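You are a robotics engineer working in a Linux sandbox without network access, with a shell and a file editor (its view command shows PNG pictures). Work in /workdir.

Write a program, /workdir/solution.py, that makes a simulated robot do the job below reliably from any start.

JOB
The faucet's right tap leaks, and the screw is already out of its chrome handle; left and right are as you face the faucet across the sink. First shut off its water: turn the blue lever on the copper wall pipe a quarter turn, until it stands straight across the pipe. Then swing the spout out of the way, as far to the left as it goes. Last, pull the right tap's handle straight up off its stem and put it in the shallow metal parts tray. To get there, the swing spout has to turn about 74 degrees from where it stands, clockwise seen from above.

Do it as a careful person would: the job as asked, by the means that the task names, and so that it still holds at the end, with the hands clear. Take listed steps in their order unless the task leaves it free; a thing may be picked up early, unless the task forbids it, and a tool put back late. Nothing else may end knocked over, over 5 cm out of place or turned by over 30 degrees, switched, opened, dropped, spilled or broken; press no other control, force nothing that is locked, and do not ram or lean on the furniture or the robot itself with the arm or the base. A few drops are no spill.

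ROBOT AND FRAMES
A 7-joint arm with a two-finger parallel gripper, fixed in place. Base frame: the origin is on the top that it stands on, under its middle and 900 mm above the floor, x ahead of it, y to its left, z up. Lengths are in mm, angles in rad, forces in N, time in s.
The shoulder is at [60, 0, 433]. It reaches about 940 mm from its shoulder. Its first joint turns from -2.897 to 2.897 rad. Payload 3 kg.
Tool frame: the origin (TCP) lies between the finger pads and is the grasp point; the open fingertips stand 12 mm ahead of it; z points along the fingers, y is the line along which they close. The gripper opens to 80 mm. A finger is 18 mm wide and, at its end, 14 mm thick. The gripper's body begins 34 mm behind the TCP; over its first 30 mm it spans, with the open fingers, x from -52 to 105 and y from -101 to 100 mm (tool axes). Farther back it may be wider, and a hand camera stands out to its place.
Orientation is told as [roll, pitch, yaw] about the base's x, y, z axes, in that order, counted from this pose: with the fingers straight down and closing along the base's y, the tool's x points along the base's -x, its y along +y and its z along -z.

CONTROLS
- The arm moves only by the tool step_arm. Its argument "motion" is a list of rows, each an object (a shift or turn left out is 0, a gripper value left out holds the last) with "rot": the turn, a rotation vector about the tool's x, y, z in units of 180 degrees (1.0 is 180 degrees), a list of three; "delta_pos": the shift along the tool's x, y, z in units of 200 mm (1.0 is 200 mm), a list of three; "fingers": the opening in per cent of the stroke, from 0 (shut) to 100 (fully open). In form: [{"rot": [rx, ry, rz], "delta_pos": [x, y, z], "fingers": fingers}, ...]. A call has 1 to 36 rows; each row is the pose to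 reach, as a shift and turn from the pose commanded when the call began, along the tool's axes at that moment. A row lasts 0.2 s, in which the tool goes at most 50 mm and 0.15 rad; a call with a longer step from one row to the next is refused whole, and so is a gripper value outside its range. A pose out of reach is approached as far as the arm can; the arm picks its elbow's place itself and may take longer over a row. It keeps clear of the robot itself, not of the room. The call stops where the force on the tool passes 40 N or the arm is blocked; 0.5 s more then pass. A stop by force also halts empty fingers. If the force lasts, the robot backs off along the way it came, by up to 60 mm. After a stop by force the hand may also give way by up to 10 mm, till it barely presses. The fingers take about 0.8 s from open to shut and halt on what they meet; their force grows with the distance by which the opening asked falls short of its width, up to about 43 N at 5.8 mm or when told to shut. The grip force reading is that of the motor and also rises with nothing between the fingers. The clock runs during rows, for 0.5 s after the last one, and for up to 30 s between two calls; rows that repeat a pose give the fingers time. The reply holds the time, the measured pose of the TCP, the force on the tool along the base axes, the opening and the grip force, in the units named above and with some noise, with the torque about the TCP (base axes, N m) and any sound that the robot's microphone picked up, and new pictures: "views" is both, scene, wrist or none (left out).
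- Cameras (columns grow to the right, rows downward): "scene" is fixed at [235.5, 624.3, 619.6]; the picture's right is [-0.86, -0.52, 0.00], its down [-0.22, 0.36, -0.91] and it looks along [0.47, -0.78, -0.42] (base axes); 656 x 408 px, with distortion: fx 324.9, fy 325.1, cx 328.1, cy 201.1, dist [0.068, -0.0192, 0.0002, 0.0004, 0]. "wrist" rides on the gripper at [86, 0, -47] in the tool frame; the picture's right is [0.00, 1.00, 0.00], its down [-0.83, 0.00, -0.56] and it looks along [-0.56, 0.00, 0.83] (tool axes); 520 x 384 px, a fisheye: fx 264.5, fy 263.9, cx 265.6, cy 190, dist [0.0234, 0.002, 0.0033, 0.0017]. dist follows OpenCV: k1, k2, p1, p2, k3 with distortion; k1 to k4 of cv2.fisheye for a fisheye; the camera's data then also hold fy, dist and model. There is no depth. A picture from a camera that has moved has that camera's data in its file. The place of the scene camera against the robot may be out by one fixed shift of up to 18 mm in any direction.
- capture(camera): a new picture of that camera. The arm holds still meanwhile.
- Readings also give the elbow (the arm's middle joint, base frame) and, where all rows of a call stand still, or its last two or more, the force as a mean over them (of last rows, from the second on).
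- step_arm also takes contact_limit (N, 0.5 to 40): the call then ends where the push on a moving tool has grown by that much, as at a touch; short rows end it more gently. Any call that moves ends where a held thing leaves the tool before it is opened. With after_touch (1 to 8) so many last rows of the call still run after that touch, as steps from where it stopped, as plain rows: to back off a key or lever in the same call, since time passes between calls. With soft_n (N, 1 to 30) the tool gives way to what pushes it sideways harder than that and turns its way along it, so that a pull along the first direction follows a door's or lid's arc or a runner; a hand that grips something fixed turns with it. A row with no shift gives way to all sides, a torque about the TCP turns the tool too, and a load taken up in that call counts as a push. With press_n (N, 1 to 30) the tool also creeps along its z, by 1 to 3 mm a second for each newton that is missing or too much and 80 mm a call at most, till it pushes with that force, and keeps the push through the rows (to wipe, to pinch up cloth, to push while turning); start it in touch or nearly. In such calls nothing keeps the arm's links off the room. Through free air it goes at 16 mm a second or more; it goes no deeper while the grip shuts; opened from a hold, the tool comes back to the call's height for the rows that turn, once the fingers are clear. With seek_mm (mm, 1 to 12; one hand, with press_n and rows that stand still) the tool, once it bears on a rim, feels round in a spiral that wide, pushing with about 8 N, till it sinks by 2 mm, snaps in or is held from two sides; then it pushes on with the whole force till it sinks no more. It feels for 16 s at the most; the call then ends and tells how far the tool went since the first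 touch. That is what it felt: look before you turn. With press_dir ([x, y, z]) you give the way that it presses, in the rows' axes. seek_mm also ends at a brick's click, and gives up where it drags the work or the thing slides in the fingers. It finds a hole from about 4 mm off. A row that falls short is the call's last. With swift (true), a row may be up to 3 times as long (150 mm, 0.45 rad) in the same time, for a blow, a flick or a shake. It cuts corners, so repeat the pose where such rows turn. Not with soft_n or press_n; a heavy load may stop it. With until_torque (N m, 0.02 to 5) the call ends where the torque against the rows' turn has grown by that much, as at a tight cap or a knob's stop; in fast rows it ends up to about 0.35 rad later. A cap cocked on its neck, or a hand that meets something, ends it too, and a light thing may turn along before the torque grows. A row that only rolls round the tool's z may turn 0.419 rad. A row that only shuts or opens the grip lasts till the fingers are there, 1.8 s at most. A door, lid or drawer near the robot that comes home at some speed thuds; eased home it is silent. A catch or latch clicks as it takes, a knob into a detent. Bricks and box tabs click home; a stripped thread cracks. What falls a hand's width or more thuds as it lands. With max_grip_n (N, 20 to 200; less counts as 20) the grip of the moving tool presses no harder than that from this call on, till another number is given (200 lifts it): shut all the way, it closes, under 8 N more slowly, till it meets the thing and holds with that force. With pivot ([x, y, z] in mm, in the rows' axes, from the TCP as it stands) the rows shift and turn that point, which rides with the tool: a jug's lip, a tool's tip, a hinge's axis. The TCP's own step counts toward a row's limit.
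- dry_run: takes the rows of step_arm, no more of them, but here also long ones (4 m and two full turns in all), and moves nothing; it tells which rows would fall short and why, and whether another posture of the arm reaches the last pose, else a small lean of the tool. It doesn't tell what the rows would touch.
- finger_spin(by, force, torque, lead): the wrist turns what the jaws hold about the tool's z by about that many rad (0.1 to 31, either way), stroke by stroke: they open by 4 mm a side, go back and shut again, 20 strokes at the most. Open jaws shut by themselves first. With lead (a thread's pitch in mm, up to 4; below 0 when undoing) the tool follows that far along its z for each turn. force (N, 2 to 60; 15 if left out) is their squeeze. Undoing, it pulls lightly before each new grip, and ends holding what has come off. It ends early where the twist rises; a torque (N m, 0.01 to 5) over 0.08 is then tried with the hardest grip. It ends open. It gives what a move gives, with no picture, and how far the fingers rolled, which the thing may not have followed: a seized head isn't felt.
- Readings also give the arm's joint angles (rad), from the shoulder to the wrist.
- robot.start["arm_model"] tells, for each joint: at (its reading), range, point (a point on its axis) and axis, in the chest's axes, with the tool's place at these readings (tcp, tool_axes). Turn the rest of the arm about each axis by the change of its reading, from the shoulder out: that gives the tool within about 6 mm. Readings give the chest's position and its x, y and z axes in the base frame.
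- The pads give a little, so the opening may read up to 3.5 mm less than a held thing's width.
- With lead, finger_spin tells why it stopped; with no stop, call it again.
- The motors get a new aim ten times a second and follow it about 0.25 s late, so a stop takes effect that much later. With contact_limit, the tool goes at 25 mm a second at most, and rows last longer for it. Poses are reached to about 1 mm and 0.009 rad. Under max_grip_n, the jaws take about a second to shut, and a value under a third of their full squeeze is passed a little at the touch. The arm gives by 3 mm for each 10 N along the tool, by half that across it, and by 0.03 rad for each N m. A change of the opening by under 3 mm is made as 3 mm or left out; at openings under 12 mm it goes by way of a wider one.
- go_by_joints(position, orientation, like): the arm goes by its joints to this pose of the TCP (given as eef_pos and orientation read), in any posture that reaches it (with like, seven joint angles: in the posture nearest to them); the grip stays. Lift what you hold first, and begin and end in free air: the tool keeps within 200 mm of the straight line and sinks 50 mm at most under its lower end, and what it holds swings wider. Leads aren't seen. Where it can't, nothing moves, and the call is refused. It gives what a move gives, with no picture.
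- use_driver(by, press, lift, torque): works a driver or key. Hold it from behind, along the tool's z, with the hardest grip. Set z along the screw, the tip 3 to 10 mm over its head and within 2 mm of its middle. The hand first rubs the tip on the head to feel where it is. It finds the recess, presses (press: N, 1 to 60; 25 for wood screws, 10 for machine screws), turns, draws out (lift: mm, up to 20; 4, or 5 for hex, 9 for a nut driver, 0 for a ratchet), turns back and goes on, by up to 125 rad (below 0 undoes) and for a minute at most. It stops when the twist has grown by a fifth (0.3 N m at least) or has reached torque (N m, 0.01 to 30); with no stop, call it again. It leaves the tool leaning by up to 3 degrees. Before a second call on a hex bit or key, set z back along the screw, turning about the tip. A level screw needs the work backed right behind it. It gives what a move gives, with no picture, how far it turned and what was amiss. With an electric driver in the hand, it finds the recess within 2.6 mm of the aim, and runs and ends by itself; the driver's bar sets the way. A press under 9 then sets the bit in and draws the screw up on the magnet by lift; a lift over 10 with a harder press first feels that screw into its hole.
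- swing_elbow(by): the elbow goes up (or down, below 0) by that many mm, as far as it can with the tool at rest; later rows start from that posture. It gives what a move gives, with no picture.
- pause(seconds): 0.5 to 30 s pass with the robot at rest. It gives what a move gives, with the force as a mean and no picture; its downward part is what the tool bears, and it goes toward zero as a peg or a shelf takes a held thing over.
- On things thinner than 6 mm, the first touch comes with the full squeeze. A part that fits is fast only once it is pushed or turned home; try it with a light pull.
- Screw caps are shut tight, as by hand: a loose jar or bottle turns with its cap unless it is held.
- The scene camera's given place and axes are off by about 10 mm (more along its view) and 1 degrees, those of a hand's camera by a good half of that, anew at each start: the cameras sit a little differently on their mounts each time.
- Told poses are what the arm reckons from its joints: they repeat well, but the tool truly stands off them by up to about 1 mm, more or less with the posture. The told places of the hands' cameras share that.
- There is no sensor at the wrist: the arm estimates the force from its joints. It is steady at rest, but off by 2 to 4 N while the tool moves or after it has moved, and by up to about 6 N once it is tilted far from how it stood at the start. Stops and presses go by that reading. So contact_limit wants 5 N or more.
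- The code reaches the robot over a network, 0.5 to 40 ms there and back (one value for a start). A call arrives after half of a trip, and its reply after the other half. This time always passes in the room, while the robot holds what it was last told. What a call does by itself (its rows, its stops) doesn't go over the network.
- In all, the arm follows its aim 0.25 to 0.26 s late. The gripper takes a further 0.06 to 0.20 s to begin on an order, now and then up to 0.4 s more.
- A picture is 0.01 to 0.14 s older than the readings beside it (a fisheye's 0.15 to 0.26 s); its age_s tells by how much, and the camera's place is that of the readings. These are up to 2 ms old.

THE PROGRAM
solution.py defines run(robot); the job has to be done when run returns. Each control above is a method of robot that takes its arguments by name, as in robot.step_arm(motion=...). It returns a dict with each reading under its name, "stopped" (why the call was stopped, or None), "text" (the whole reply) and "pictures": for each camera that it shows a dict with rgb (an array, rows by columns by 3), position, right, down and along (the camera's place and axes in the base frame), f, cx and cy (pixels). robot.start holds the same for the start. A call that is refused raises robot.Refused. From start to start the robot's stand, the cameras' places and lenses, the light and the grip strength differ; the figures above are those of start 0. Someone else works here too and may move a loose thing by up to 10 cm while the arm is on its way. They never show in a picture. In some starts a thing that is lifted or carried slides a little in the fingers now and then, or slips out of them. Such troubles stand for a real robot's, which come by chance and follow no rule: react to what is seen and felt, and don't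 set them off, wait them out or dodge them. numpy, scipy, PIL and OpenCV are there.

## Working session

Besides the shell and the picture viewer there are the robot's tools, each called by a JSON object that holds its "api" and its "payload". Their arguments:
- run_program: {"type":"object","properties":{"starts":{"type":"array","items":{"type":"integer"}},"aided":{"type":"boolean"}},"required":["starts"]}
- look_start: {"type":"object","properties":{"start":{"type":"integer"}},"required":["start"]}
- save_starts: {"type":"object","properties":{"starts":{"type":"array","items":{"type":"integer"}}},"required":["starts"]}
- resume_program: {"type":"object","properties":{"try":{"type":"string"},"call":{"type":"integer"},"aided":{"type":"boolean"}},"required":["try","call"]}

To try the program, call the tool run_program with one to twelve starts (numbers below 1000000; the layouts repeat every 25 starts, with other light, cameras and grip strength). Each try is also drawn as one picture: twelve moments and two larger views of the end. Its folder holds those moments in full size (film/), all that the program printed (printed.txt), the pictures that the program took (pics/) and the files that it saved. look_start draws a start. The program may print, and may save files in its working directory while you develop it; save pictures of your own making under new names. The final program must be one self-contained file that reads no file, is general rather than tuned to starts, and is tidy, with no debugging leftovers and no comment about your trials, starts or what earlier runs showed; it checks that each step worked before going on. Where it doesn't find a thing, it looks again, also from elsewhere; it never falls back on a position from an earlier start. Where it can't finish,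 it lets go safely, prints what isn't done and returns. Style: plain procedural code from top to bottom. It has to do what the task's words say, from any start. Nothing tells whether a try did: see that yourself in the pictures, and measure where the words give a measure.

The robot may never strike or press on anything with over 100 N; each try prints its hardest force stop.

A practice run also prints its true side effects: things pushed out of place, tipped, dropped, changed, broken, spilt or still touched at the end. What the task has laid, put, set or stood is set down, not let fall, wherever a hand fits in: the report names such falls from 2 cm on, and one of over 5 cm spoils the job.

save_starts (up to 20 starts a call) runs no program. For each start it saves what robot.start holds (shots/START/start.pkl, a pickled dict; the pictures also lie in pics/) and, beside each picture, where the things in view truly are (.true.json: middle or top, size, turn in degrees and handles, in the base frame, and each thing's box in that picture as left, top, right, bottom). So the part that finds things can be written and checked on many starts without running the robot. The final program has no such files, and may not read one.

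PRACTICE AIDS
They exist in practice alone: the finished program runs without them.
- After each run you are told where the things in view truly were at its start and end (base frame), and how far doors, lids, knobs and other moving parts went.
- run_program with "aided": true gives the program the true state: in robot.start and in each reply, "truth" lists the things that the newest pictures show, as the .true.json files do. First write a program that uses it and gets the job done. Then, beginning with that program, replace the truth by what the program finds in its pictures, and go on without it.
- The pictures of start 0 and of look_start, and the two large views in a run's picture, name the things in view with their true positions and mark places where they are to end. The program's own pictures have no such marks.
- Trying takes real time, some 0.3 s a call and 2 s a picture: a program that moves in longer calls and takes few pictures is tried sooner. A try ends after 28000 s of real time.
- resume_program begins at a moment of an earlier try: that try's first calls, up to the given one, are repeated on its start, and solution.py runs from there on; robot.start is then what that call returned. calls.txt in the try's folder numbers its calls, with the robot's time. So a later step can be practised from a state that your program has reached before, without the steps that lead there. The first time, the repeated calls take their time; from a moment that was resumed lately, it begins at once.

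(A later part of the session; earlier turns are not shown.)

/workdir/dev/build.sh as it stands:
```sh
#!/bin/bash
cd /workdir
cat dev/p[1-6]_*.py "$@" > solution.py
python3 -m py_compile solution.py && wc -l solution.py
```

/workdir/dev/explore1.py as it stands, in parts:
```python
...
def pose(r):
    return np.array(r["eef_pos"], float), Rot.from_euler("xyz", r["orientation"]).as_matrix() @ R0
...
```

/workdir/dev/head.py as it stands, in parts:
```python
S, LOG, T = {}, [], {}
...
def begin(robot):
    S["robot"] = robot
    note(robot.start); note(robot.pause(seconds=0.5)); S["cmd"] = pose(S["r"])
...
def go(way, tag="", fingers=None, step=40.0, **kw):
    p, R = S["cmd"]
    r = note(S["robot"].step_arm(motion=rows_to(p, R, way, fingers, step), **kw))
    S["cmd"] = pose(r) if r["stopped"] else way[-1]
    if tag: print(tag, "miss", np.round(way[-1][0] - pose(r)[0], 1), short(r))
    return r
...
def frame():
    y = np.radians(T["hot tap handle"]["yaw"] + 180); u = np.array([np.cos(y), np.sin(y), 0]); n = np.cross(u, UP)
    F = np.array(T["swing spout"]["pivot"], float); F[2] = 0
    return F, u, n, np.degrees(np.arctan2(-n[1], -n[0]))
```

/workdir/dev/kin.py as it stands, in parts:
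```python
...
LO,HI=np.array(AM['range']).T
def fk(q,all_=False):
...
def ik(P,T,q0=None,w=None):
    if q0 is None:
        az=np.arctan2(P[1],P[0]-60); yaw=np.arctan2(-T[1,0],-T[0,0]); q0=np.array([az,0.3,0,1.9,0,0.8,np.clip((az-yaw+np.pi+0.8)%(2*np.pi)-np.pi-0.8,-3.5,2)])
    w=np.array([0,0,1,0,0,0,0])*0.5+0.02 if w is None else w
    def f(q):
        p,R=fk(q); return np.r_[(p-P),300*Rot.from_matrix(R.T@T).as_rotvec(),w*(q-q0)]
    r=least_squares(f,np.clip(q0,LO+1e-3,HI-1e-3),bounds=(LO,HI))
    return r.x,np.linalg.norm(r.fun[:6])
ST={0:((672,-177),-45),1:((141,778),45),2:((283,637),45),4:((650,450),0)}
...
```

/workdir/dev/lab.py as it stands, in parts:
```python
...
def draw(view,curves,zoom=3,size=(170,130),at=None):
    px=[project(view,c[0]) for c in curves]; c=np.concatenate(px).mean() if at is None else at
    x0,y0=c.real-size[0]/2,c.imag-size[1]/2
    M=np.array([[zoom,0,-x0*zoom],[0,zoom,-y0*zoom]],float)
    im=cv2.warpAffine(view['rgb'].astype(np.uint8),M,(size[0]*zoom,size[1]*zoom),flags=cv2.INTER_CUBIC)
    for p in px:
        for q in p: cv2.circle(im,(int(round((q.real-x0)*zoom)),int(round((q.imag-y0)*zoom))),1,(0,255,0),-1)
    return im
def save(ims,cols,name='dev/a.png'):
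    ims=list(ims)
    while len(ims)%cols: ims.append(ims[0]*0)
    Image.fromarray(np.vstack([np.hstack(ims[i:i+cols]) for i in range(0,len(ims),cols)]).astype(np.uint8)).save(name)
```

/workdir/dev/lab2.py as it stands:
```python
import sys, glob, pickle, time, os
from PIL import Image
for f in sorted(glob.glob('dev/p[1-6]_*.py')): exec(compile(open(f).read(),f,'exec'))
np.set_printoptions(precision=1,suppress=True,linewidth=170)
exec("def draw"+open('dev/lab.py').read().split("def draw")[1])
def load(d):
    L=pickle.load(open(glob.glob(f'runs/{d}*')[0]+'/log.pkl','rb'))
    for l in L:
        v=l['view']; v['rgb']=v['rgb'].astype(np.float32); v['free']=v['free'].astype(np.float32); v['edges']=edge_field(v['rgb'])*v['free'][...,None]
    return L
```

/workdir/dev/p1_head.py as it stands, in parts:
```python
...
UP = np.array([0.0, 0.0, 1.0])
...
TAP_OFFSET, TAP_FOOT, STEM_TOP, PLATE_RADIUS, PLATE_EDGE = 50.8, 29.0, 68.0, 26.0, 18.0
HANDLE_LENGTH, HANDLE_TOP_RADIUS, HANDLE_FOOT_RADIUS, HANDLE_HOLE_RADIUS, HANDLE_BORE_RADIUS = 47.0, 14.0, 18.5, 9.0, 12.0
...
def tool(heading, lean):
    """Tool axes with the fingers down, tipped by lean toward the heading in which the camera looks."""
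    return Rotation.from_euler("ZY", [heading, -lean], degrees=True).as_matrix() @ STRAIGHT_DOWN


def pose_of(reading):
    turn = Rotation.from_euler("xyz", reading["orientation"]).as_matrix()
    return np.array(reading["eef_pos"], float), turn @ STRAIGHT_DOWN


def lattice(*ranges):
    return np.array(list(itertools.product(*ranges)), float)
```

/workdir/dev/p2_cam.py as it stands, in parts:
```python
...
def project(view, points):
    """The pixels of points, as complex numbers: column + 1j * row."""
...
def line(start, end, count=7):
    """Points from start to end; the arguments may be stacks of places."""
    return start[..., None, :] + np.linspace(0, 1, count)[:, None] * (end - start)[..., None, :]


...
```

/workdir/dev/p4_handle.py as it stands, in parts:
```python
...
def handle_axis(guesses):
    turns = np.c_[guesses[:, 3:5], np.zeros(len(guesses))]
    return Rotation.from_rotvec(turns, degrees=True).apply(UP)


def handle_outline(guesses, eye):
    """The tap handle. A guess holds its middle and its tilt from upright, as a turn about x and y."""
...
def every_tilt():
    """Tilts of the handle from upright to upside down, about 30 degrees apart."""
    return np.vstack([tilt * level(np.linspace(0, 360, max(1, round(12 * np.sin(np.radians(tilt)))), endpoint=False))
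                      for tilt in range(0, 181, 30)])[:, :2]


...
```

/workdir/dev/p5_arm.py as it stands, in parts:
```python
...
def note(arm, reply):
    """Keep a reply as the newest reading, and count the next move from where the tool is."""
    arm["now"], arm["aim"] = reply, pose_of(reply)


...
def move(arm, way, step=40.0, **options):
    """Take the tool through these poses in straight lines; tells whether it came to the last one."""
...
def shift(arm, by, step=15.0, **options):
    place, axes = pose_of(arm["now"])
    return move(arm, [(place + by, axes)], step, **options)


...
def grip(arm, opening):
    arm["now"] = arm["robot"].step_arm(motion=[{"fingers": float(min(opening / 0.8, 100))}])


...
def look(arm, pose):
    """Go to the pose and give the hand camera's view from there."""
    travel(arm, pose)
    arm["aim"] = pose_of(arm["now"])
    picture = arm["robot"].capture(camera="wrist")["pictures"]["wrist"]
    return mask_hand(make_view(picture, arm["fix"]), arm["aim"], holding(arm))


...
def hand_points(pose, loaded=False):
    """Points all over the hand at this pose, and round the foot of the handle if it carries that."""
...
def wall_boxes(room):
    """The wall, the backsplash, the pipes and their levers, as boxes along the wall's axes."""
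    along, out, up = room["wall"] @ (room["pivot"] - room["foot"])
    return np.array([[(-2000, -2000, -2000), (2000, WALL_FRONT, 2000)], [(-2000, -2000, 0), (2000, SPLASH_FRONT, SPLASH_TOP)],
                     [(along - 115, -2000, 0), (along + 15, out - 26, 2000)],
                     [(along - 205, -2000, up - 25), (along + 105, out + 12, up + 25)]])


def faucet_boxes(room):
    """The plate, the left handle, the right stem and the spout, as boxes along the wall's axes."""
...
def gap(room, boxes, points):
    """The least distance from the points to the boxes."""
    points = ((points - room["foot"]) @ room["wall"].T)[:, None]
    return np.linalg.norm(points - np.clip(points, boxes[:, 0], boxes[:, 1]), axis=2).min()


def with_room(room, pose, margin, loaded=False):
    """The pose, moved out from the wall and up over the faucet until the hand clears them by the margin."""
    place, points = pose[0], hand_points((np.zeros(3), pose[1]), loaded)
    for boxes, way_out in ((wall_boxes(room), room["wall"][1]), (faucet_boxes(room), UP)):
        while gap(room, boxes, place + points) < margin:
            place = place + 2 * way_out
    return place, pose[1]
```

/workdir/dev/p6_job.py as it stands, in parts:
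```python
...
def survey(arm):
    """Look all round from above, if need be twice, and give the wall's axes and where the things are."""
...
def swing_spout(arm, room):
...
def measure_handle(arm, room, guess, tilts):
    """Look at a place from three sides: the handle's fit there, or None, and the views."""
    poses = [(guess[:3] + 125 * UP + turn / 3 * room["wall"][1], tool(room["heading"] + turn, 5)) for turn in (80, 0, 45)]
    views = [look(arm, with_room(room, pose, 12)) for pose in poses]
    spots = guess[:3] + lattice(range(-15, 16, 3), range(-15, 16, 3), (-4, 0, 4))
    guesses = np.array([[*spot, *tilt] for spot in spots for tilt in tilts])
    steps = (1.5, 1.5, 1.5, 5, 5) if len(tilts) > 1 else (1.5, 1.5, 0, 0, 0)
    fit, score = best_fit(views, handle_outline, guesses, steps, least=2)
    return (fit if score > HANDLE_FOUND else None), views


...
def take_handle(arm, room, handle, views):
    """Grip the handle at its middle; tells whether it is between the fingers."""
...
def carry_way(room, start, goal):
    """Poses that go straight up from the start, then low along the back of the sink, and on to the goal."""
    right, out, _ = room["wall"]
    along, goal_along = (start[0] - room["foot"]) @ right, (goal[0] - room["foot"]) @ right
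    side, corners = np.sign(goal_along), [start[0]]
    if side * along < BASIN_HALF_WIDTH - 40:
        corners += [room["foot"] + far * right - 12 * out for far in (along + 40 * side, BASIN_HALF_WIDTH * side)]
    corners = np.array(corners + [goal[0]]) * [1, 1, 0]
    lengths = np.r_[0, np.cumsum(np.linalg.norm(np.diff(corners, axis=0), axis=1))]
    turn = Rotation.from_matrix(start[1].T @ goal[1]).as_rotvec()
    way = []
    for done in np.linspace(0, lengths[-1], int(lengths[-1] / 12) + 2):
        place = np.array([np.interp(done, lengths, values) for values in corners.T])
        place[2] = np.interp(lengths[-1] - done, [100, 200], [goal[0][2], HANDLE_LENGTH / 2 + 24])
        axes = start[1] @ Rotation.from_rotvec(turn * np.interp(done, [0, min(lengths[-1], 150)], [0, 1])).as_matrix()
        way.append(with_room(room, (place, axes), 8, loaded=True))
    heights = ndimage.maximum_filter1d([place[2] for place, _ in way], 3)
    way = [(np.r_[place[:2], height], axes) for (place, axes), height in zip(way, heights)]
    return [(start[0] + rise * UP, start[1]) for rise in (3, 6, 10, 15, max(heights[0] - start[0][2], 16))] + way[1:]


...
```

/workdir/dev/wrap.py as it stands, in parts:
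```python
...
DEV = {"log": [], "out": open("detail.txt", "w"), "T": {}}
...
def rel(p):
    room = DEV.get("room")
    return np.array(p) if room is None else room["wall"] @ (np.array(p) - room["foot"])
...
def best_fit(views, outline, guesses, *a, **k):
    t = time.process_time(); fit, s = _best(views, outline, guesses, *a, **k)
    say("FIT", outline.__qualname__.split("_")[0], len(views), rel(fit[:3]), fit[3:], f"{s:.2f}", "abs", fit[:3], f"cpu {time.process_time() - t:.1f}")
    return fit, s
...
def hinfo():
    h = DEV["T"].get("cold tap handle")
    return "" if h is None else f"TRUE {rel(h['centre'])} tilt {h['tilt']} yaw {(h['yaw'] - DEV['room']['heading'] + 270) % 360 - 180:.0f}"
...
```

{"api": "resume_program", "payload": {"try": "014_start102", "call": 70, "aided": true}}

```text
start 102: the program ran to its end; ended at 149 s after 36 calls; force stops 0; side effects: none; picture: runs/016_start102/film.png
truly, at the start (base frame, mm): cold shut-off valve middle [703.0, 251.0, 285.0], turned to 90.0 degrees (shut 0.0, open 90.0); swing spout middle [251.0, 578.0, 121.0], turned to 17.0 degrees (shut -60.0, open 60.0); hot shut-off valve middle [594.0, 360.0, 230.0], turned to -0.0 degrees (shut 0.0, open 90.0)
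truly, at the end (base frame, mm): cold shut-off valve middle [742.0, 212.0, 230.0], turned to -0.0 degrees (shut 0.0, open 90.0); swing spout middle [218.0, 654.0, 121.0], turned to -60.0 degrees (shut -60.0, open 60.0); cold tap middle [319.0, 601.0, 55.0], turned to 0.0 degrees (shut 0.0, open 180.0); hot tap handle middle [244.0, 675.0, 52.0], turned 135.0 degrees; cold tap handle middle [321.0, 597.0, 62.0], turned -46.0 degrees; spout outlet middle [137.0, 675.0, 137.0], turned to 0.0 degrees (shut 0.0, open 0.0); caps drawer middle [-7.0, 933.0, 135.0], slid to 0.0 (shut 0.0, open 115.0); hot shut-off valve middle [594.0, 360.0, 230.0], turned to -0.0 degrees (shut 0.0, open 90.0)
truly, parts that move: cold shut-off valve turns from 0 (shut) to 90 (open) degrees: 90 at the start, -0 to 90 on the way, -0 at the end; swing spout turns from -60 (shut) to 60 (open) degrees: 17 at the start, -60 to 17 on the way, -60 at the end; hot shut-off valve turns from 0 (shut) to 90 (open) degrees: -0 at the start, -0 to -0 on the way, -0 at the end; spout outlet turns from 0 (shut) to 0 (open) degrees: 0 at the start, 0 to 0 on the way, 0 at the end; caps drawer slides from 0 (shut) to 115 (open) mm: 0 at the start, 0 to 0 on the way, 0 at the end; cold tap turns from 0 (shut) to 180 (open) degrees: 0 at the start, 0 to 0 on the way, 0 at the end
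  measured (array([49.1, -5.4, 48.5]), array([0., 0., 1.])) from [50.8 -0.  52.5] TRUE [51.  -3.9 52. ] tilt 0 yaw 0
drop at 4 [ 47.6  -3.8 107.5]
  measured (array([ -3.8, -69.2,  -4.8]), array([-0. , -0.8,  0.6])) from [-24.  -60.4  12.5] TRUE [51.7 -3.2 62. ] tilt 9 yaw -1
FAILED the hand has no room to take the handle where it lies
```

```bash
cd /workdir && python3 - <<'E'
p=open('dev/p5_arm.py').read()
a=p.index('    place, points = pose[0], hand_points((np.zeros(3)'); 
p=p[:a]+'''    place, points = pose[0], hand_points((np.zeros(3), pose[1]), loaded)
    while True:
        if gap(room, faucet_boxes(room), place + points) < margin:
            place = place + 2 * UP
        elif gap(room, wall_boxes(room), place + points) < margin:
            place = place + 2 * room["wall"][1]
        else:
            return place, pose[1]


'''
p=p.replace('''    points = ((points - room["foot"]) @ room["wall"].T)[:, None]
    return np.linalg.norm(points - np.clip(points, boxes[:, 0], boxes[:, 1]), axis=2).min()''','''    points, boxes = ((points - room["foot"]) @ room["wall"].T).astype(np.float32), boxes.astype(np.float32)
    return min(np.linalg.norm(points - np.clip(points, low, high), axis=1).min() for low, high in boxes)''')
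open('dev/p5_arm.py','w').write(p)
p=open('dev/p6_job.py').read()
p=p.replace('''room["foot"] + far * right - 12 * out for far in''','''room["foot"] + far * right - 16 * out for far in''')
p=p.replace('''range(-15, 16, 3), (-4, 0, 4))''','''range(-15, 16, 3), (-4, 0, 4) if len(tilts) > 1 else [0])''')
open('dev/p6_job.py','w').write(p)
E
cat > dev/collect3.py <<'E'
_row = row_to
def row_to(a, b):
    r = _row(a, b)
    if DEV.get("open_from") is not None:
        DEV["count"] += 1
        if DEV["count"] > DEV["open_from"]: r["fingers"] = DEV["open_to"]
    return r
def drop_on(arm, way, cut):
    base = arm["aim"][0]; n = 0
    for p, _ in way[:cut]: n += int(np.linalg.norm(p - base) / 14) + 1; base = p
    DEV.update(open_from=n, count=0, open_to=min(100, (arm["now"]["width"] + 8) / 0.8))
    move(arm, way[:cut + 3], 14); DEV["open_from"] = None
    return rel(arm["now"]["eef_pos"]).round()
def mark(n, tag):
    for l in DEV["log"][-n:]: l["tag"] = tag
def _run(robot):
    arm = {"robot": robot}; note(arm, robot.start)
    rng = np.random.default_rng(int(abs(robot.start["pictures"]["wrist"]["rgb"].astype(float).sum())))
    room = survey(arm); swing_spout(arm, room); W = room["wall"]
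    tap = room["foot"] + TAP_OFFSET * W[0] + (TAP_FOOT + HANDLE_LENGTH / 2) * UP
    watch = [with_room(room, (place + 240 * UP, tool(room["heading"], 0)), 20) for place in line(room["tray"][:3], tap * [1, 1, 0] + 60 * W[1], 3)]
    earlier = [look(arm, p) for p in watch]; mark(3, "before")
    handle, views = measure_handle(arm, room, tap, [(0, 0)]); mark(3, "close")
    bare = False
    try:
      for k in range(4):
        if not take_handle(arm, room, handle, views): print("missed")
        else:
            near = np.linalg.norm(handle[:3] - tap) < 25
            goal = (room["tray"][:3] + 61 * UP, tool(room["heading"] + 45, 20))
            if near: at = drop_on(arm, carry_way(room, pose_of(arm["now"]), goal), int(rng.integers(4, 9)))
            else:
                place = room["tray"][:3] + rng.uniform(-20, 20, 3) * [1, 1, 0] if k == 3 else room["foot"] + np.array([rng.uniform(150, 420), rng.uniform(-20, 10), 0]) @ W
                move(arm, carry_way(room, pose_of(arm["now"]), goal)[:6], 14)
                for z in (130, 62): move(arm, [with_room(room, (place + z * UP, tool(room["heading"] + 45, 20 if z > 100 else rng.choice([20, 45, 50]))), 8)])
                grip(arm, 64); at = "set"
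        grip(arm, 80); shift(arm, 100 * UP)
        for p in watch: look(arm, p)
        mark(3, "after")
        h = DEV["T"]["cold tap handle"]; c = np.array(h["centre"]); print(at, hinfo())
        if c[2] < 0: break
        if np.linalg.norm(c - tap) > 40 and not bare:
            measure_handle(arm, room, tap, [(0, 0)]); mark(3, "bare"); bare = True
        tilts = every_tilt(); tilts = tilts[abs(np.linalg.norm(tilts, axis=1) - h["tilt"]) <= 31]
        handle, views = measure_handle(arm, room, c, tilts); mark(3, "close")
        if handle is None: print("unseen"); break
    except RuntimeError as e: print("FAILED", e)
E
dev/build.sh dev/wrap.py dev/collect3.py
```

```text
889 solution.py
```

{"api": "run_program", "payload": {"starts": [103,104,105,106,107,108], "aided": true}}

```text
start 103: the program ran to its end; ended at 106 s after 76 calls; force stops 0; side effects: none; picture: runs/017_start103/film.png
truly, at the start (base frame, mm): cold shut-off valve middle [286.0, -597.0, 285.0], turned to 90.0 degrees (shut 0.0, open 90.0); swing spout middle [613.0, -145.0, 121.0], turned to 17.0 degrees (shut -60.0, open 60.0); hot shut-off valve middle [395.0, -488.0, 230.0], turned to -0.0 degrees (shut 0.0, open 90.0)
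truly, at the end (base frame, mm): cold shut-off valve middle [286.0, -597.0, 285.0], turned to 90.0 degrees (shut 0.0, open 90.0); swing spout middle [689.0, -112.0, 121.0], turned to -60.0 degrees (shut -60.0, open 60.0); cold tap handle middle [632.0, -224.0, 58.0], turned -105.0 degrees; hot tap handle middle [711.0, -138.0, 52.0], turned 45.0 degrees; spout outlet middle [711.0, -31.0, 137.0], turned to 0.0 degrees (shut 0.0, open 0.0); hot shut-off valve middle [395.0, -488.0, 230.0], turned to -0.0 degrees (shut 0.0, open 90.0); new washer middle [279.0, -428.0, 6.0], turned -135.0 degrees; compression nut middle [931.0, 110.0, 200.0], turned -115.0 degrees
truly, parts that move: cold shut-off valve turns from 0 (shut) to 90 (open) degrees: 90 at the start, 90 to 90 on the way, 90 at the end; swing spout turns from -60 (shut) to 60 (open) degrees: 17 at the start, -60 to 17 on the way, -60 at the end; hot shut-off valve turns from 0 (shut) to 90 (open) degrees: -0 at the start, -0 to -0 on the way, -0 at the end; spout outlet turns from 0 (shut) to 0 (open) degrees: 0 at the start, 0 to 0 on the way, 0 at the end; aerators drawer slides from 0 (shut) to 115 (open) mm: 0 at the start, 0 to 0 on the way, 0 at the end; nuts drawer slides from 0 (shut) to 115 (open) mm: 0 at the start, 0 to 0 on the way, 0 at the end; caps drawer slides from 0 (shut) to 115 (open) mm: 0 at the start, 0 to 0 on the way, 0 at the end
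[ 83. -13. 100.] TRUE [60.  -6.1 58. ] tilt 26 yaw 30
FAILED the hand has no room to take the handle where it lies

start 104: the program ran to its end; ended at 179 s after 135 calls; force stops 0; side effects: hot valve was changed; picture: runs/017_start104/film.png
truly, at the start (base frame, mm): cold shut-off valve middle [674.0, -120.0, 285.0], turned to 90.0 degrees (shut 0.0, open 90.0); swing spout middle [586.0, 430.0, 121.0], turned to 17.0 degrees (shut -60.0, open 60.0); hot shut-off valve middle [674.0, 35.0, 230.0], turned to -0.0 degrees (shut 0.0, open 90.0); spout outlet middle [506.0, 406.0, 137.0], turned to 0.0 degrees (shut 0.0, open 0.0)
truly, at the end (base frame, mm): cold shut-off valve middle [674.0, -120.0, 285.0], turned to 90.0 degrees (shut 0.0, open 90.0); swing spout middle [617.0, 508.0, 121.0], turned to -60.0 degrees (shut -60.0, open 60.0); cold tap middle [650.0, 399.0, 55.0], turned to -0.0 degrees (shut 0.0, open 180.0); new washer middle [545.0, 25.0, 6.0], turned -90.0 degrees; new washer middle [550.0, -5.0, 6.0], turned -90.0 degrees; cold tap handle middle [706.0, 96.0, 16.0], turned -50.0 degrees; hot shut-off valve middle [674.0, 14.0, 273.0], turned to 51.9 degrees (shut 0.0, open 90.0); parts tray middle [520.0, -25.0, 7.0], turned -90.0 degrees; small o-ring middle [547.0, -40.0, 5.0], turned -90.0 degrees; worn washer middle [545.0, -75.0, 6.0], turned -90.0 degrees; flat screwdriver middle [315.0, 75.0, 13.0], turned -156.0 degrees; cold index cap middle [630.0, -150.0, 2.0], turned -90.0 degrees; thread tape spool middle [540.0, -165.0, 8.0], turned -90.0 degrees; combination wrench middle [350.0, -70.0, 5.0], turned -148.0 degrees; lid middle [565.0, -250.0, 24.0], turned -90.0 degrees; grease tub middle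 [565.0, -250.0, 13.0], turned -90.0 degrees
truly, parts that move: cold shut-off valve turns from 0 (shut) to 90 (open) degrees: 90 at the start, 90 to 90 on the way, 90 at the end; swing spout turns from -60 (shut) to 60 (open) degrees: 17 at the start, -60 to 17 on the way, -60 at the end; hot shut-off valve turns from 0 (shut) to 90 (open) degrees: -0 at the start, -0 to 51.9 on the way, 51.9 at the end; spout outlet turns from 0 (shut) to 0 (open) degrees: 0 at the start, 0 to 0 on the way, 0 at the end; aerators drawer slides from 0 (shut) to 115 (open) mm: 0 at the start, 0 to 0 on the way, 0 at the end; nuts drawer slides from 0 (shut) to 115 (open) mm: 0 at the start, 0 to 0 on the way, 0 at the end; caps drawer slides from 0 (shut) to 115 (open) mm: 0 at the start, 0 to 0 on the way, 0 at the end; cold tap turns from 0 (shut) to 180 (open) degrees: -0 at the start, -0 to -0 on the way, -0 at the end
[ 71.  -9. 100.] TRUE [62.9 -1.4 58. ] tilt 28 yaw 8
[114.  -4.  85.] TRUE [264.6  33.3  20. ] tilt 97 yaw -92
set TRUE [354.3 -52.9  16. ] tilt 97 yaw 40
FAILED the hand has no room to take the handle where it lies

start 105: the program ran to its end; ended at 195 s after 146 calls; force stops 0; side effects: none; picture: runs/017_start105/film.png
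truly, at the start (base frame, mm): cold shut-off valve middle [703.0, 251.0, 285.0], turned to 90.0 degrees (shut 0.0, open 90.0); swing spout middle [251.0, 578.0, 121.0], turned to 17.0 degrees (shut -60.0, open 60.0); hot shut-off valve middle [594.0, 360.0, 230.0], turned to -0.0 degrees (shut 0.0, open 90.0)
truly, at the end (base frame, mm): cold shut-off valve middle [703.0, 251.0, 285.0], turned to 90.0 degrees (shut 0.0, open 90.0); swing spout middle [218.0, 654.0, 121.0], turned to -60.0 degrees (shut -60.0, open 60.0); cold tap middle [319.0, 601.0, 55.0], turned to 0.0 degrees (shut 0.0, open 180.0); cold tap cartridge middle [319.0, 601.0, 32.0], turned -45.0 degrees; hot tap handle middle [244.0, 675.0, 52.0], turned 135.0 degrees; spout outlet middle [137.0, 675.0, 137.0], turned to 0.0 degrees (shut 0.0, open 0.0); hot shut-off valve middle [594.0, 360.0, 230.0], turned to -0.0 degrees (shut 0.0, open 90.0); flat screwdriver middle [311.0, 134.0, 13.0], turned -111.0 degrees
truly, parts that move: cold shut-off valve turns from 0 (shut) to 90 (open) degrees: 90 at the start, 90 to 90 on the way, 90 at the end; swing spout turns from -60 (shut) to 60 (open) degrees: 17 at the start, -60 to 17 on the way, -60 at the end; hot shut-off valve turns from 0 (shut) to 90 (open) degrees: -0 at the start, -0 to -0 on the way, -0 at the end; spout outlet turns from 0 (shut) to 0 (open) degrees: 0 at the start, 0 to 0 on the way, 0 at the end; caps drawer slides from 0 (shut) to 115 (open) mm: 0 at the start, 0 to 0 on the way, 0 at the end; nuts drawer slides from 0 (shut) to 115 (open) mm: 0 at the start, 0 to 0 on the way, 0 at the end; cold tap turns from 0 (shut) to 180 (open) degrees: 0 at the start, 0 to 0 on the way, 0 at the end
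[ 95. -16.  99.] TRUE [54.5  1.3 52. ] tilt 0 yaw 0
missed
[ 95. -16.  99.] TRUE [54.5  1.3 52. ] tilt 0 yaw 0
missed
[ 95. -16.  99.] TRUE [54.5  1.3 52. ] tilt 0 yaw 0
missed
[ 95. -16.  99.] TRUE [54.5  1.3 52. ] tilt 0 yaw 0

start 106: the program ran to its end; ended at 199 s after 144 calls; force stops 0; side effects: none; picture: runs/017_start106/film.png
truly, at the start (base frame, mm): cold shut-off valve middle [286.0, -597.0, 285.0], turned to 90.0 degrees (shut 0.0, open 90.0); swing spout middle [613.0, -145.0, 121.0], turned to 17.0 degrees (shut -60.0, open 60.0); hot shut-off valve middle [395.0, -488.0, 230.0], turned to -0.0 degrees (shut 0.0, open 90.0)
truly, at the end (base frame, mm): cold shut-off valve middle [286.0, -597.0, 285.0], turned to 90.0 degrees (shut 0.0, open 90.0); swing spout middle [689.0, -112.0, 121.0], turned to -60.0 degrees (shut -60.0, open 60.0); cold tap middle [636.0, -213.0, 55.0], turned to 0.2 degrees (shut 0.0, open 180.0); cold tap cartridge middle [636.0, -213.0, 32.0], turned -135.0 degrees; hot index cap middle [708.0, -141.0, 76.0], turned 45.0 degrees; hot tap handle middle [711.0, -138.0, 52.0], turned 45.0 degrees; spout outlet middle [711.0, -31.0, 137.0], turned to 0.0 degrees (shut 0.0, open 0.0); hot shut-off valve middle [395.0, -488.0, 230.0], turned to -0.0 degrees (shut 0.0, open 90.0); flat screwdriver middle [170.0, -205.0, 13.0], turned 159.0 degrees
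truly, parts that move: cold shut-off valve turns from 0 (shut) to 90 (open) degrees: 90 at the start, 90 to 90 on the way, 90 at the end; swing spout turns from -60 (shut) to 60 (open) degrees: 17 at the start, -60 to 17 on the way, -60 at the end; hot shut-off valve turns from 0 (shut) to 90 (open) degrees: -0 at the start, -0 to -0 on the way, -0 at the end; spout outlet turns from 0 (shut) to 0 (open) degrees: 0 at the start, 0 to 0 on the way, 0 at the end; caps drawer slides from 0 (shut) to 115 (open) mm: 0 at the start, 0 to 0 on the way, 0 at the end; cold tap turns from 0 (shut) to 180 (open) degrees: 0.2 at the start, 0.2 to 0.2 on the way, 0.2 at the end
[ 74.  -7. 100.] TRUE [65.2  0.7 58. ] tilt 26 yaw 23
[123.  -1.  48.] TRUE [65.2  0.7 58. ] tilt 26 yaw 23
missed
[123.  -1.  48.] TRUE [65.2  0.7 58. ] tilt 26 yaw 23
missed
[123.  -1.  48.] TRUE [65.2  0.7 58. ] tilt 26 yaw 23

start 107: the program ran to its end; ended at 211 s after 155 calls; force stops 0; side effects: none; picture: runs/017_start107/film.png
truly, at the start (base frame, mm): cold shut-off valve middle [562.0, 392.0, 285.0], turned to 90.0 degrees (shut 0.0, open 90.0); swing spout middle [110.0, 719.0, 121.0], turned to 17.0 degrees (shut -60.0, open 60.0)
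truly, at the end (base frame, mm): cold shut-off valve middle [562.0, 392.0, 285.0], turned to 90.0 degrees (shut 0.0, open 90.0); swing spout middle [77.0, 795.0, 121.0], turned to -60.0 degrees (shut -60.0, open 60.0); cold tap middle [177.0, 742.0, 55.0], turned to 0.0 degrees (shut 0.0, open 180.0); cold tap handle middle [394.0, 342.0, 20.0], turned -172.0 degrees; parts tray middle [385.0, 351.0, 7.0], turned -45.0 degrees; worn washer middle [438.0, 333.0, 6.0], turned -45.0 degrees; new washer middle [368.0, 404.0, 6.0], turned -45.0 degrees; thread tape spool middle [499.0, 265.0, 8.0], turned -45.0 degrees; combination wrench middle [297.0, 198.0, 5.0], turned -103.0 degrees; cold index cap middle [552.0, 339.0, 2.0], turned -45.0 degrees; flat screwdriver middle [169.0, 276.0, 13.0], turned -111.0 degrees; lid middle [576.0, 223.0, 24.0], turned -45.0 degrees; cold handle screw middle [594.0, 297.0, 6.0], turned -45.0 degrees; grease tub middle [576.0, 223.0, 13.0], turned -45.0 degrees; adjustable spanner middle [361.0, 120.0, 8.0], turned -111.0 degrees; aerator middle [658.0, 262.0, 5.0], turned -45.0 degrees
truly, parts that move: cold shut-off valve turns from 0 (shut) to 90 (open) degrees: 90 at the start, 90 to 90 on the way, 90 at the end; swing spout turns from -60 (shut) to 60 (open) degrees: 17 at the start, -60 to 17 on the way, -60 at the end; hot shut-off valve turns from 0 (shut) to 90 (open) degrees: -0 at the start, -0 to -0 on the way, 0 at the end; aerators drawer slides from 0 (shut) to 115 (open) mm: 0 at the start, 0 to 0 on the way, 0 at the end; nuts drawer slides from 0 (shut) to 115 (open) mm: 0 at the start, 0 to 0 on the way, 0 at the end; caps drawer slides from 0 (shut) to 115 (open) mm: 0 at the start, 0 to 0 on the way, 0 at the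 end; spout outlet turns from 0 (shut) to 0 (open) degrees: 0 at the start, 0 to 0 on the way, 0 at the end; cold tap turns from 0 (shut) to 180 (open) degrees: 0 at the start, 0 to 0 on the way, 0 at the end
[105. -16.  88.] TRUE [214.6 -54.9  29. ] tilt 177 yaw 103
set TRUE [153.8 -13.9  20. ] tilt 93 yaw 68
set TRUE [335.6  12.2  16. ] tilt 93 yaw 146
set TRUE [485.5 131.   20. ] tilt 93 yaw -127

start 108: the program ran to its end; ended at 209 s after 157 calls; force stops 0; side effects: hot valve was changed; picture: runs/017_start108/film.png
truly, at the start (base frame, mm): cold shut-off valve middle [703.0, 251.0, 285.0], turned to 90.0 degrees (shut 0.0, open 90.0); swing spout middle [251.0, 578.0, 121.0], turned to 17.0 degrees (shut -60.0, open 60.0); hot shut-off valve middle [594.0, 360.0, 230.0], turned to -0.0 degrees (shut 0.0, open 90.0)
truly, at the end (base frame, mm): cold shut-off valve middle [703.0, 251.0, 285.0], turned to 90.0 degrees (shut 0.0, open 90.0); swing spout middle [218.0, 654.0, 121.0], turned to -60.0 degrees (shut -60.0, open 60.0); cold tap middle [319.0, 601.0, 55.0], turned to 0.0 degrees (shut 0.0, open 180.0); cold tap handle middle [515.0, 218.0, 20.0], turned 91.0 degrees; parts tray middle [527.0, 209.0, 7.0], turned -45.0 degrees; new washer middle [534.0, 244.0, 6.0], turned -45.0 degrees; new washer middle [509.0, 262.0, 6.0], turned -45.0 degrees; small o-ring middle [556.0, 217.0, 5.0], turned -45.0 degrees; worn washer middle [580.0, 191.0, 6.0], turned -45.0 degrees; thread tape spool middle [640.0, 124.0, 8.0], turned -45.0 degrees; flat screwdriver middle [311.0, 134.0, 13.0], turned -111.0 degrees; combination wrench middle [438.0, 57.0, 5.0], turned -103.0 degrees; cold index cap middle [693.0, 198.0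, 2.0], turned -45.0 degrees; cold handle screw middle [735.0, 156.0, 6.0], turned -45.0 degrees; lid middle [718.0, 82.0, 24.0], turned -45.0 degrees; adjustable spanner middle [502.0, -21.0, 8.0], turned -111.0 degrees
truly, parts that move: cold shut-off valve turns from 0 (shut) to 90 (open) degrees: 90 at the start, 90 to 90 on the way, 90 at the end; swing spout turns from -60 (shut) to 60 (open) degrees: 17 at the start, -60 to 17 on the way, -60 at the end; hot shut-off valve turns from 0 (shut) to 90 (open) degrees: -0 at the start, -0 to 13.4 on the way, 13.4 at the end; spout outlet turns from 0 (shut) to 0 (open) degrees: 0 at the start, 0 to 0 on the way, 0 at the end; aerators drawer slides from 0 (shut) to 115 (open) mm: 0 at the start, 0 to 0 on the way, 0 at the end; nuts drawer slides from 0 (shut) to 115 (open) mm: 0 at the start, 0 to 0 on the way, 0 at the end; caps drawer slides from 0 (shut) to 115 (open) mm: 0 at the start, 0 to 0 on the way, 0 at the end; cold tap turns from 0 (shut) to 180 (open) degrees: 0 at the start, 0 to 0 on the way, 0 at the end
[107. -16.  88.] TRUE [183.2  12.9  20. ] tilt 97 yaw -48
set TRUE [299.4  40.1  20. ] tilt 97 yaw -78
set TRUE [241.4 -47.7  21. ] tilt 96 yaw 126
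set TRUE [457.1 125.   20. ] tilt 93 yaw 136
```

```bash
cd /workdir && cat > dev/basin_run.py <<'E'
def run(robot):
    begin(robot); look("first")
    F, u, n, H = frame()
    def at(a, b, z): return F + a * u + b * n + z * UP
    for k, (a, b, z, yaw, lean) in enumerate(((30, 230, 230, 0, -10), (60, 260, 80, 45, -10), (0, 200, 80, 0, -15))):
        go([(at(a, b, z), tool(H + yaw, lean))]); look(f"b{k}")
    for name, t in T.items():
        c = np.array(t["centre"]) - F
        if c[2] < 0: print(name, np.round([c @ u, c @ n, c[2]]), t.get("tilt"), t.get("size"))
E
cat dev/base.py dev/head.py dev/basin_run.py > solution.py; grep -n "capture" runs/017_start105/calls.txt | sed -n '18,24p'; grep -c . runs/017_start106/calls.txt
```

```text
59:59 81.8 s capture
67:67 96.5 s capture
69:69 98.2 s capture
71:71 100.8 s capture
73:73 103.6 s capture
75:75 106.3 s capture
77:77 109.0 s capture
144
```

{"api": "resume_program", "payload": {"try": "017_start105", "call": 146, "aided": true}}

```text
start 105: the program ran to its end; ended at 202 s after 8 calls; force stops 0; side effects: none; picture: runs/018_start105/film.png
truly, at the start (base frame, mm): cold shut-off valve middle [703.0, 251.0, 285.0], turned to 90.0 degrees (shut 0.0, open 90.0); swing spout middle [251.0, 578.0, 121.0], turned to 17.0 degrees (shut -60.0, open 60.0); hot shut-off valve middle [594.0, 360.0, 230.0], turned to -0.0 degrees (shut 0.0, open 90.0)
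truly, at the end (base frame, mm): cold shut-off valve middle [703.0, 251.0, 285.0], turned to 90.0 degrees (shut 0.0, open 90.0); swing spout middle [218.0, 654.0, 121.0], turned to -60.0 degrees (shut -60.0, open 60.0); hot tap handle middle [244.0, 675.0, 52.0], turned 135.0 degrees; cold tap cartridge middle [319.0, 601.0, 32.0], turned -45.0 degrees; flat screwdriver middle [311.0, 134.0, 13.0], turned -111.0 degrees; cold tap handle middle [197.0, 421.0, -325.0], turned 123.0 degrees
truly, parts that move: cold shut-off valve turns from 0 (shut) to 90 (open) degrees: 90 at the start, 90 to 90 on the way, 90 at the end; swing spout turns from -60 (shut) to 60 (open) degrees: 17 at the start, -60 to 17 on the way, -60 at the end; hot shut-off valve turns from 0 (shut) to 90 (open) degrees: -0 at the start, -0 to -0 on the way, -0 at the end; spout outlet turns from 0 (shut) to 0 (open) degrees: 0 at the start, 0 to 0 on the way, 0 at the end; cold tap turns from 0 (shut) to 180 (open) degrees: 0 at the start, 0 to 0 on the way, 0 at the end
cold tap handle [  92.  214. -325.] 93 [46.0, 38.0, 48.0]
```

```bash
cd /workdir && python3 - <<'E'
exec(open('/workdir/dev/lab2.py').read())
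L=pickle.load(open('runs/018_start105/log.pkl','rb'))
save([l['cam']['rgb'] for l in L[1:]],3)
E
cat > dev/k3.py <<'E'
exec(open('dev/kin.py').read().split("if __name__")[0])
np.set_printoptions(precision=2,suppress=True,linewidth=150)
for k in ST:
    (x,y),h=ST[k]; h=np.radians(h); U=np.array([np.sin(h),-np.cos(h),0]); N=-np.array([np.cos(h),np.sin(h),0]); O=np.array([x,y,0])
    print('stand',k,'shoulder',(np.array([60,0,0])-O)@U,(np.array([60,0,0])-O)@N)
    for n in (120,170,220,270,330):
        s=f'n={n} '
        for u in (-150,-70,0,70,150):
            P=room(k,u,n,-322); az=np.degrees(np.arctan2(P[1],P[0]-60)); best=None
            for lean in (0,15,30):
                q,e=ik(P,tool(az,lean),np.array([np.radians(az),1.3,0,1.0,0,0.8,-0.8]))
                if best is None or e<best[0]-0.5: best=(e,lean,q)
            s+=f'{best[0]:5.0f}/{best[1]:2d} '
        print(s)
E
python3 dev/k3.py
```

```text
stand 0 shoulder 307.59144981614816 557.9072503561861
n=120    91/ 0    66/ 0    50/ 0    39/ 0    31/ 0 
n=170    75/ 0    52/ 0    38/ 0    29/ 0    25/ 0 
n=220    62/ 0    41/ 0    30/ 0    24/ 0    23/ 0 
n=270    52/ 0    33/ 0    25/ 0    23/ 0    27/ 0 
n=330    42/ 0    27/ 0    23/ 0    27/ 0    35/ 0 
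stand 1 shoulder 492.8534264870237 607.4047250392442
n=120   187/15   149/15   121/15    97/ 0    74/ 0 
n=170   169/15   132/15   104/ 0    79/ 0    57/ 0 
n=220   153/15   116/15    88/ 0    64/ 0    44/ 0 
n=270   139/15   103/ 0    74/ 0    52/ 0    34/ 0 
n=330   125/15    88/ 0    61/ 0    41/ 0    27/ 0 
stand 2 shoulder 292.7422074112307 608.1118318204309
n=120   104/ 0    79/ 0    62/ 0    50/ 0    41/ 0 
n=170    86/ 0    62/ 0    47/ 0    37/ 0    30/ 0 
n=220    70/ 0    48/ 0    36/ 0    28/ 0    24/ 0 
n=270    58/ 0    38/ 0    28/ 0    24/ 0    24/ 0 
n=330    46/ 0    30/ 0    24/ 0    24/ 0    29/ 0 
stand 4 shoulder 450.0 590.0
n=120   159/15   125/15   100/ 0    77/ 0    58/ 0 
n=170   142/15   109/ 0    83/ 0    61/ 0    44/ 0 
n=220   127/15    94/ 0    68/ 0    48/ 0    33/ 0 
n=270   115/15    80/ 0    56/ 0    38/ 0    27/ 0 
n=330   102/ 0    67/ 0    45/ 0    30/ 0    24/ 0 
```

View /workdir/dev/a.png

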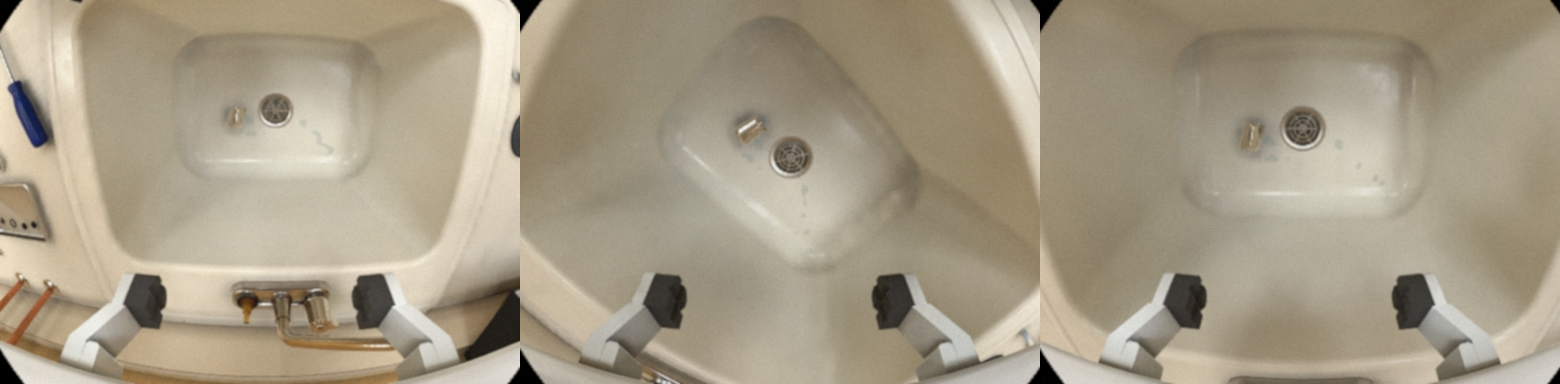

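```bash
cd /workdir && cat > dev/k4.py <<'E'
exec(open('dev/kin.py').read().split("if __name__")[0])
from scipy.optimize import minimize
np.set_printoptions(precision=2,suppress=True,linewidth=150)
rng=np.random.default_rng(0)
for r in (300,350,400,450,500,550,600):
    best=None
    for t in range(8):
        q0=np.array([0,1.7,0,1.4,0,0.0,-0.8])+rng.normal(0,0.4,7)*(t>0); q0=np.clip(q0,LO,HI)
        s=minimize(lambda q:fk(q)[0][2]/100,q0,bounds=list(zip(LO,HI)),constraints=[dict(type='eq',fun=lambda q:(np.hypot(fk(q)[0][0]-60,fk(q)[0][1])-r)/100)],method='SLSQP')
        if s.success and (best is None or s.fun<best.fun): best=s
    P,T=fk(best.x); print(r,P[2].round(),'tilt',np.degrees(np.arccos(-T[2,2])).round(),best.x)
E
python3 dev/k4.py
```

```text
300 -316.0 tilt 23.0 [ 0.55  1.73 -0.    1.62 -0.    0.19 -1.17]
350 -314.0 tilt 18.0 [-0.2   1.73 -0.    1.54 -0.    0.19 -1.68]
400 -307.0 tilt 14.0 [ 0.14  1.73 -0.    1.46 -0.    0.19 -1.56]
450 -297.0 tilt 9.0 [-0.51  1.73 -0.    1.38 -0.    0.19 -1.44]
500 -282.0 tilt 4.0 [-0.59  1.73 -0.    1.29  0.    0.19 -1.19]
550 -262.0 tilt 1.0 [ 0.25  1.73 -0.    1.21 -0.    0.19 -1.06]
600 -238.0 tilt 6.0 [ 0.09  1.73 -0.    1.12 -0.    0.19 -1.12]
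```

```bash
cd /workdir && cat > dev/lab3.py <<'E'
exec(open('dev/lab2.py').read())
def cases(pattern='017_*'):
    for d in sorted(glob.glob('runs/'+pattern)):
        L=load(d[5:]); L=[l for l in L if l['tag'] in('before','after','close','bare')]
        G=[L[i:i+3] for i in range(0,len(L),3)]; before=[l['view'] for l in G[0]]; seen=[]
        for g in G[1:]:
            l=g[-1]; room=l['room']; h=l['truth']['cold tap handle']; c=np.array(h['centre'])
            tap=room['foot']+np.array([50.8,0,52.5])@room['wall']
            gone=g[0]['tag']=='bare' or (np.linalg.norm(c-tap)<25 and 'cold tap cartridge' in l['truth'] and d[-3:] in ('105','106') and (d[-3:]=='105' or len(seen)>2))
            seen.append(1)
            if gone and len(seen)>5 and g[0]['tag']!='bare': continue
            yield dict(name=d[-3:],tag=g[0]['tag'],views=[l['view'] for l in g],before=before,room=room,h=h,c=tap if gone else c,gone=gone,tap=tap)
E
cat > dev/e11.py <<'E'
exec(open('dev/lab3.py').read())
ims=[]
for c in cases():
    if c['tag']=='after' or (c['h']['tilt']==0 and not c['gone']): continue
    W=c['room']['wall']; spots=c['c']+[4,-3,0]+lattice(range(-15,16,3),range(-15,16,3),(-4,0,4))
    f,s=best_fit(c['views'],handle_outline,np.array([[*p,*q] for p in spots for q in every_tilt()]),(1.5,1.5,1.5,5,5),least=2)
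    print(c['name'],c['gone'],W@(c['c']-c['room']['foot']),c['h']['tilt'],'err',W@(f[:3]-c['c']),round(np.degrees(np.arccos(handle_axis(f[None])[0,2]))),f'{s:.2f}')
    ims+=[draw(v,handle_outline(f[None],v['eye']),2,(110,100),project(v,c['c'][None])[0]) for v in c['views']]
save(ims,9)
E
python3 dev/e11.py
```

```text
103 False [60.  -6.1 58. ] 26 err [-2.4  2.1 -0.8] 28 0.64
104 False [62.9 -1.4 58. ] 28 err [-5.1  1.   1.5] 29 0.63
104 True [50.8  0.  52.5] 97 err [ 3.6 12.  -5.1] 19 0.50
104 False [264.6  33.3  20. ] 97 err [ 1.1 -0.8  5.1] 95 0.47
104 False [354.3 -52.9  16. ] 97 err [-3.2  3.8  3.6] 96 0.68
105 True [50.8 -0.  52.5] 0 err [-3.3  7.8 -8.1] 121 0.46
105 True [50.8 -0.  52.5] 0 err [ 1.2  8.8 -8.1] 19 0.47
106 False [65.2  0.7 58. ] 26 err [-9.1  3.4  2.1] 32 0.58
106 True [50.8 -0.  52.5] 26 err [ 6.1 13.8 -0.5] 21 0.46
107 True [50.8 -0.  52.5] 177 err [-5.9  8.8 -6.6] 119 0.46
107 False [214.6 -54.9  29. ] 177 err [ 1.6  4.7 -0.5] 175 0.61
107 False [153.8 -13.9  20. ] 93 err [-0.5  2.6  2. ] 93 0.63
107 False [335.6  12.2  16. ] 93 err [8.8 3.9 2.1] 93 0.49
107 False [485.5 131.   20. ] 93 err [ 2.6 -1.   4.8] 92 0.62
108 True [50.8 -0.  52.5] 97 err [ -4.1   7.4 -10. ] 16 0.50
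108 False [183.2  12.9  20. ] 97 err [-2.1  2.6  2.3] 99 0.59
108 False [299.4  40.1  20. ] 97 err [-1.   2.9  3.4] 65 0.49
108 False [241.4 -47.7  21. ] 96 err [ 3.4  5.9 -1.2] 87 0.51
108 False [457.1 125.   20. ] 93 err [ 5.   5.9 -0.1] 82 0.64
```

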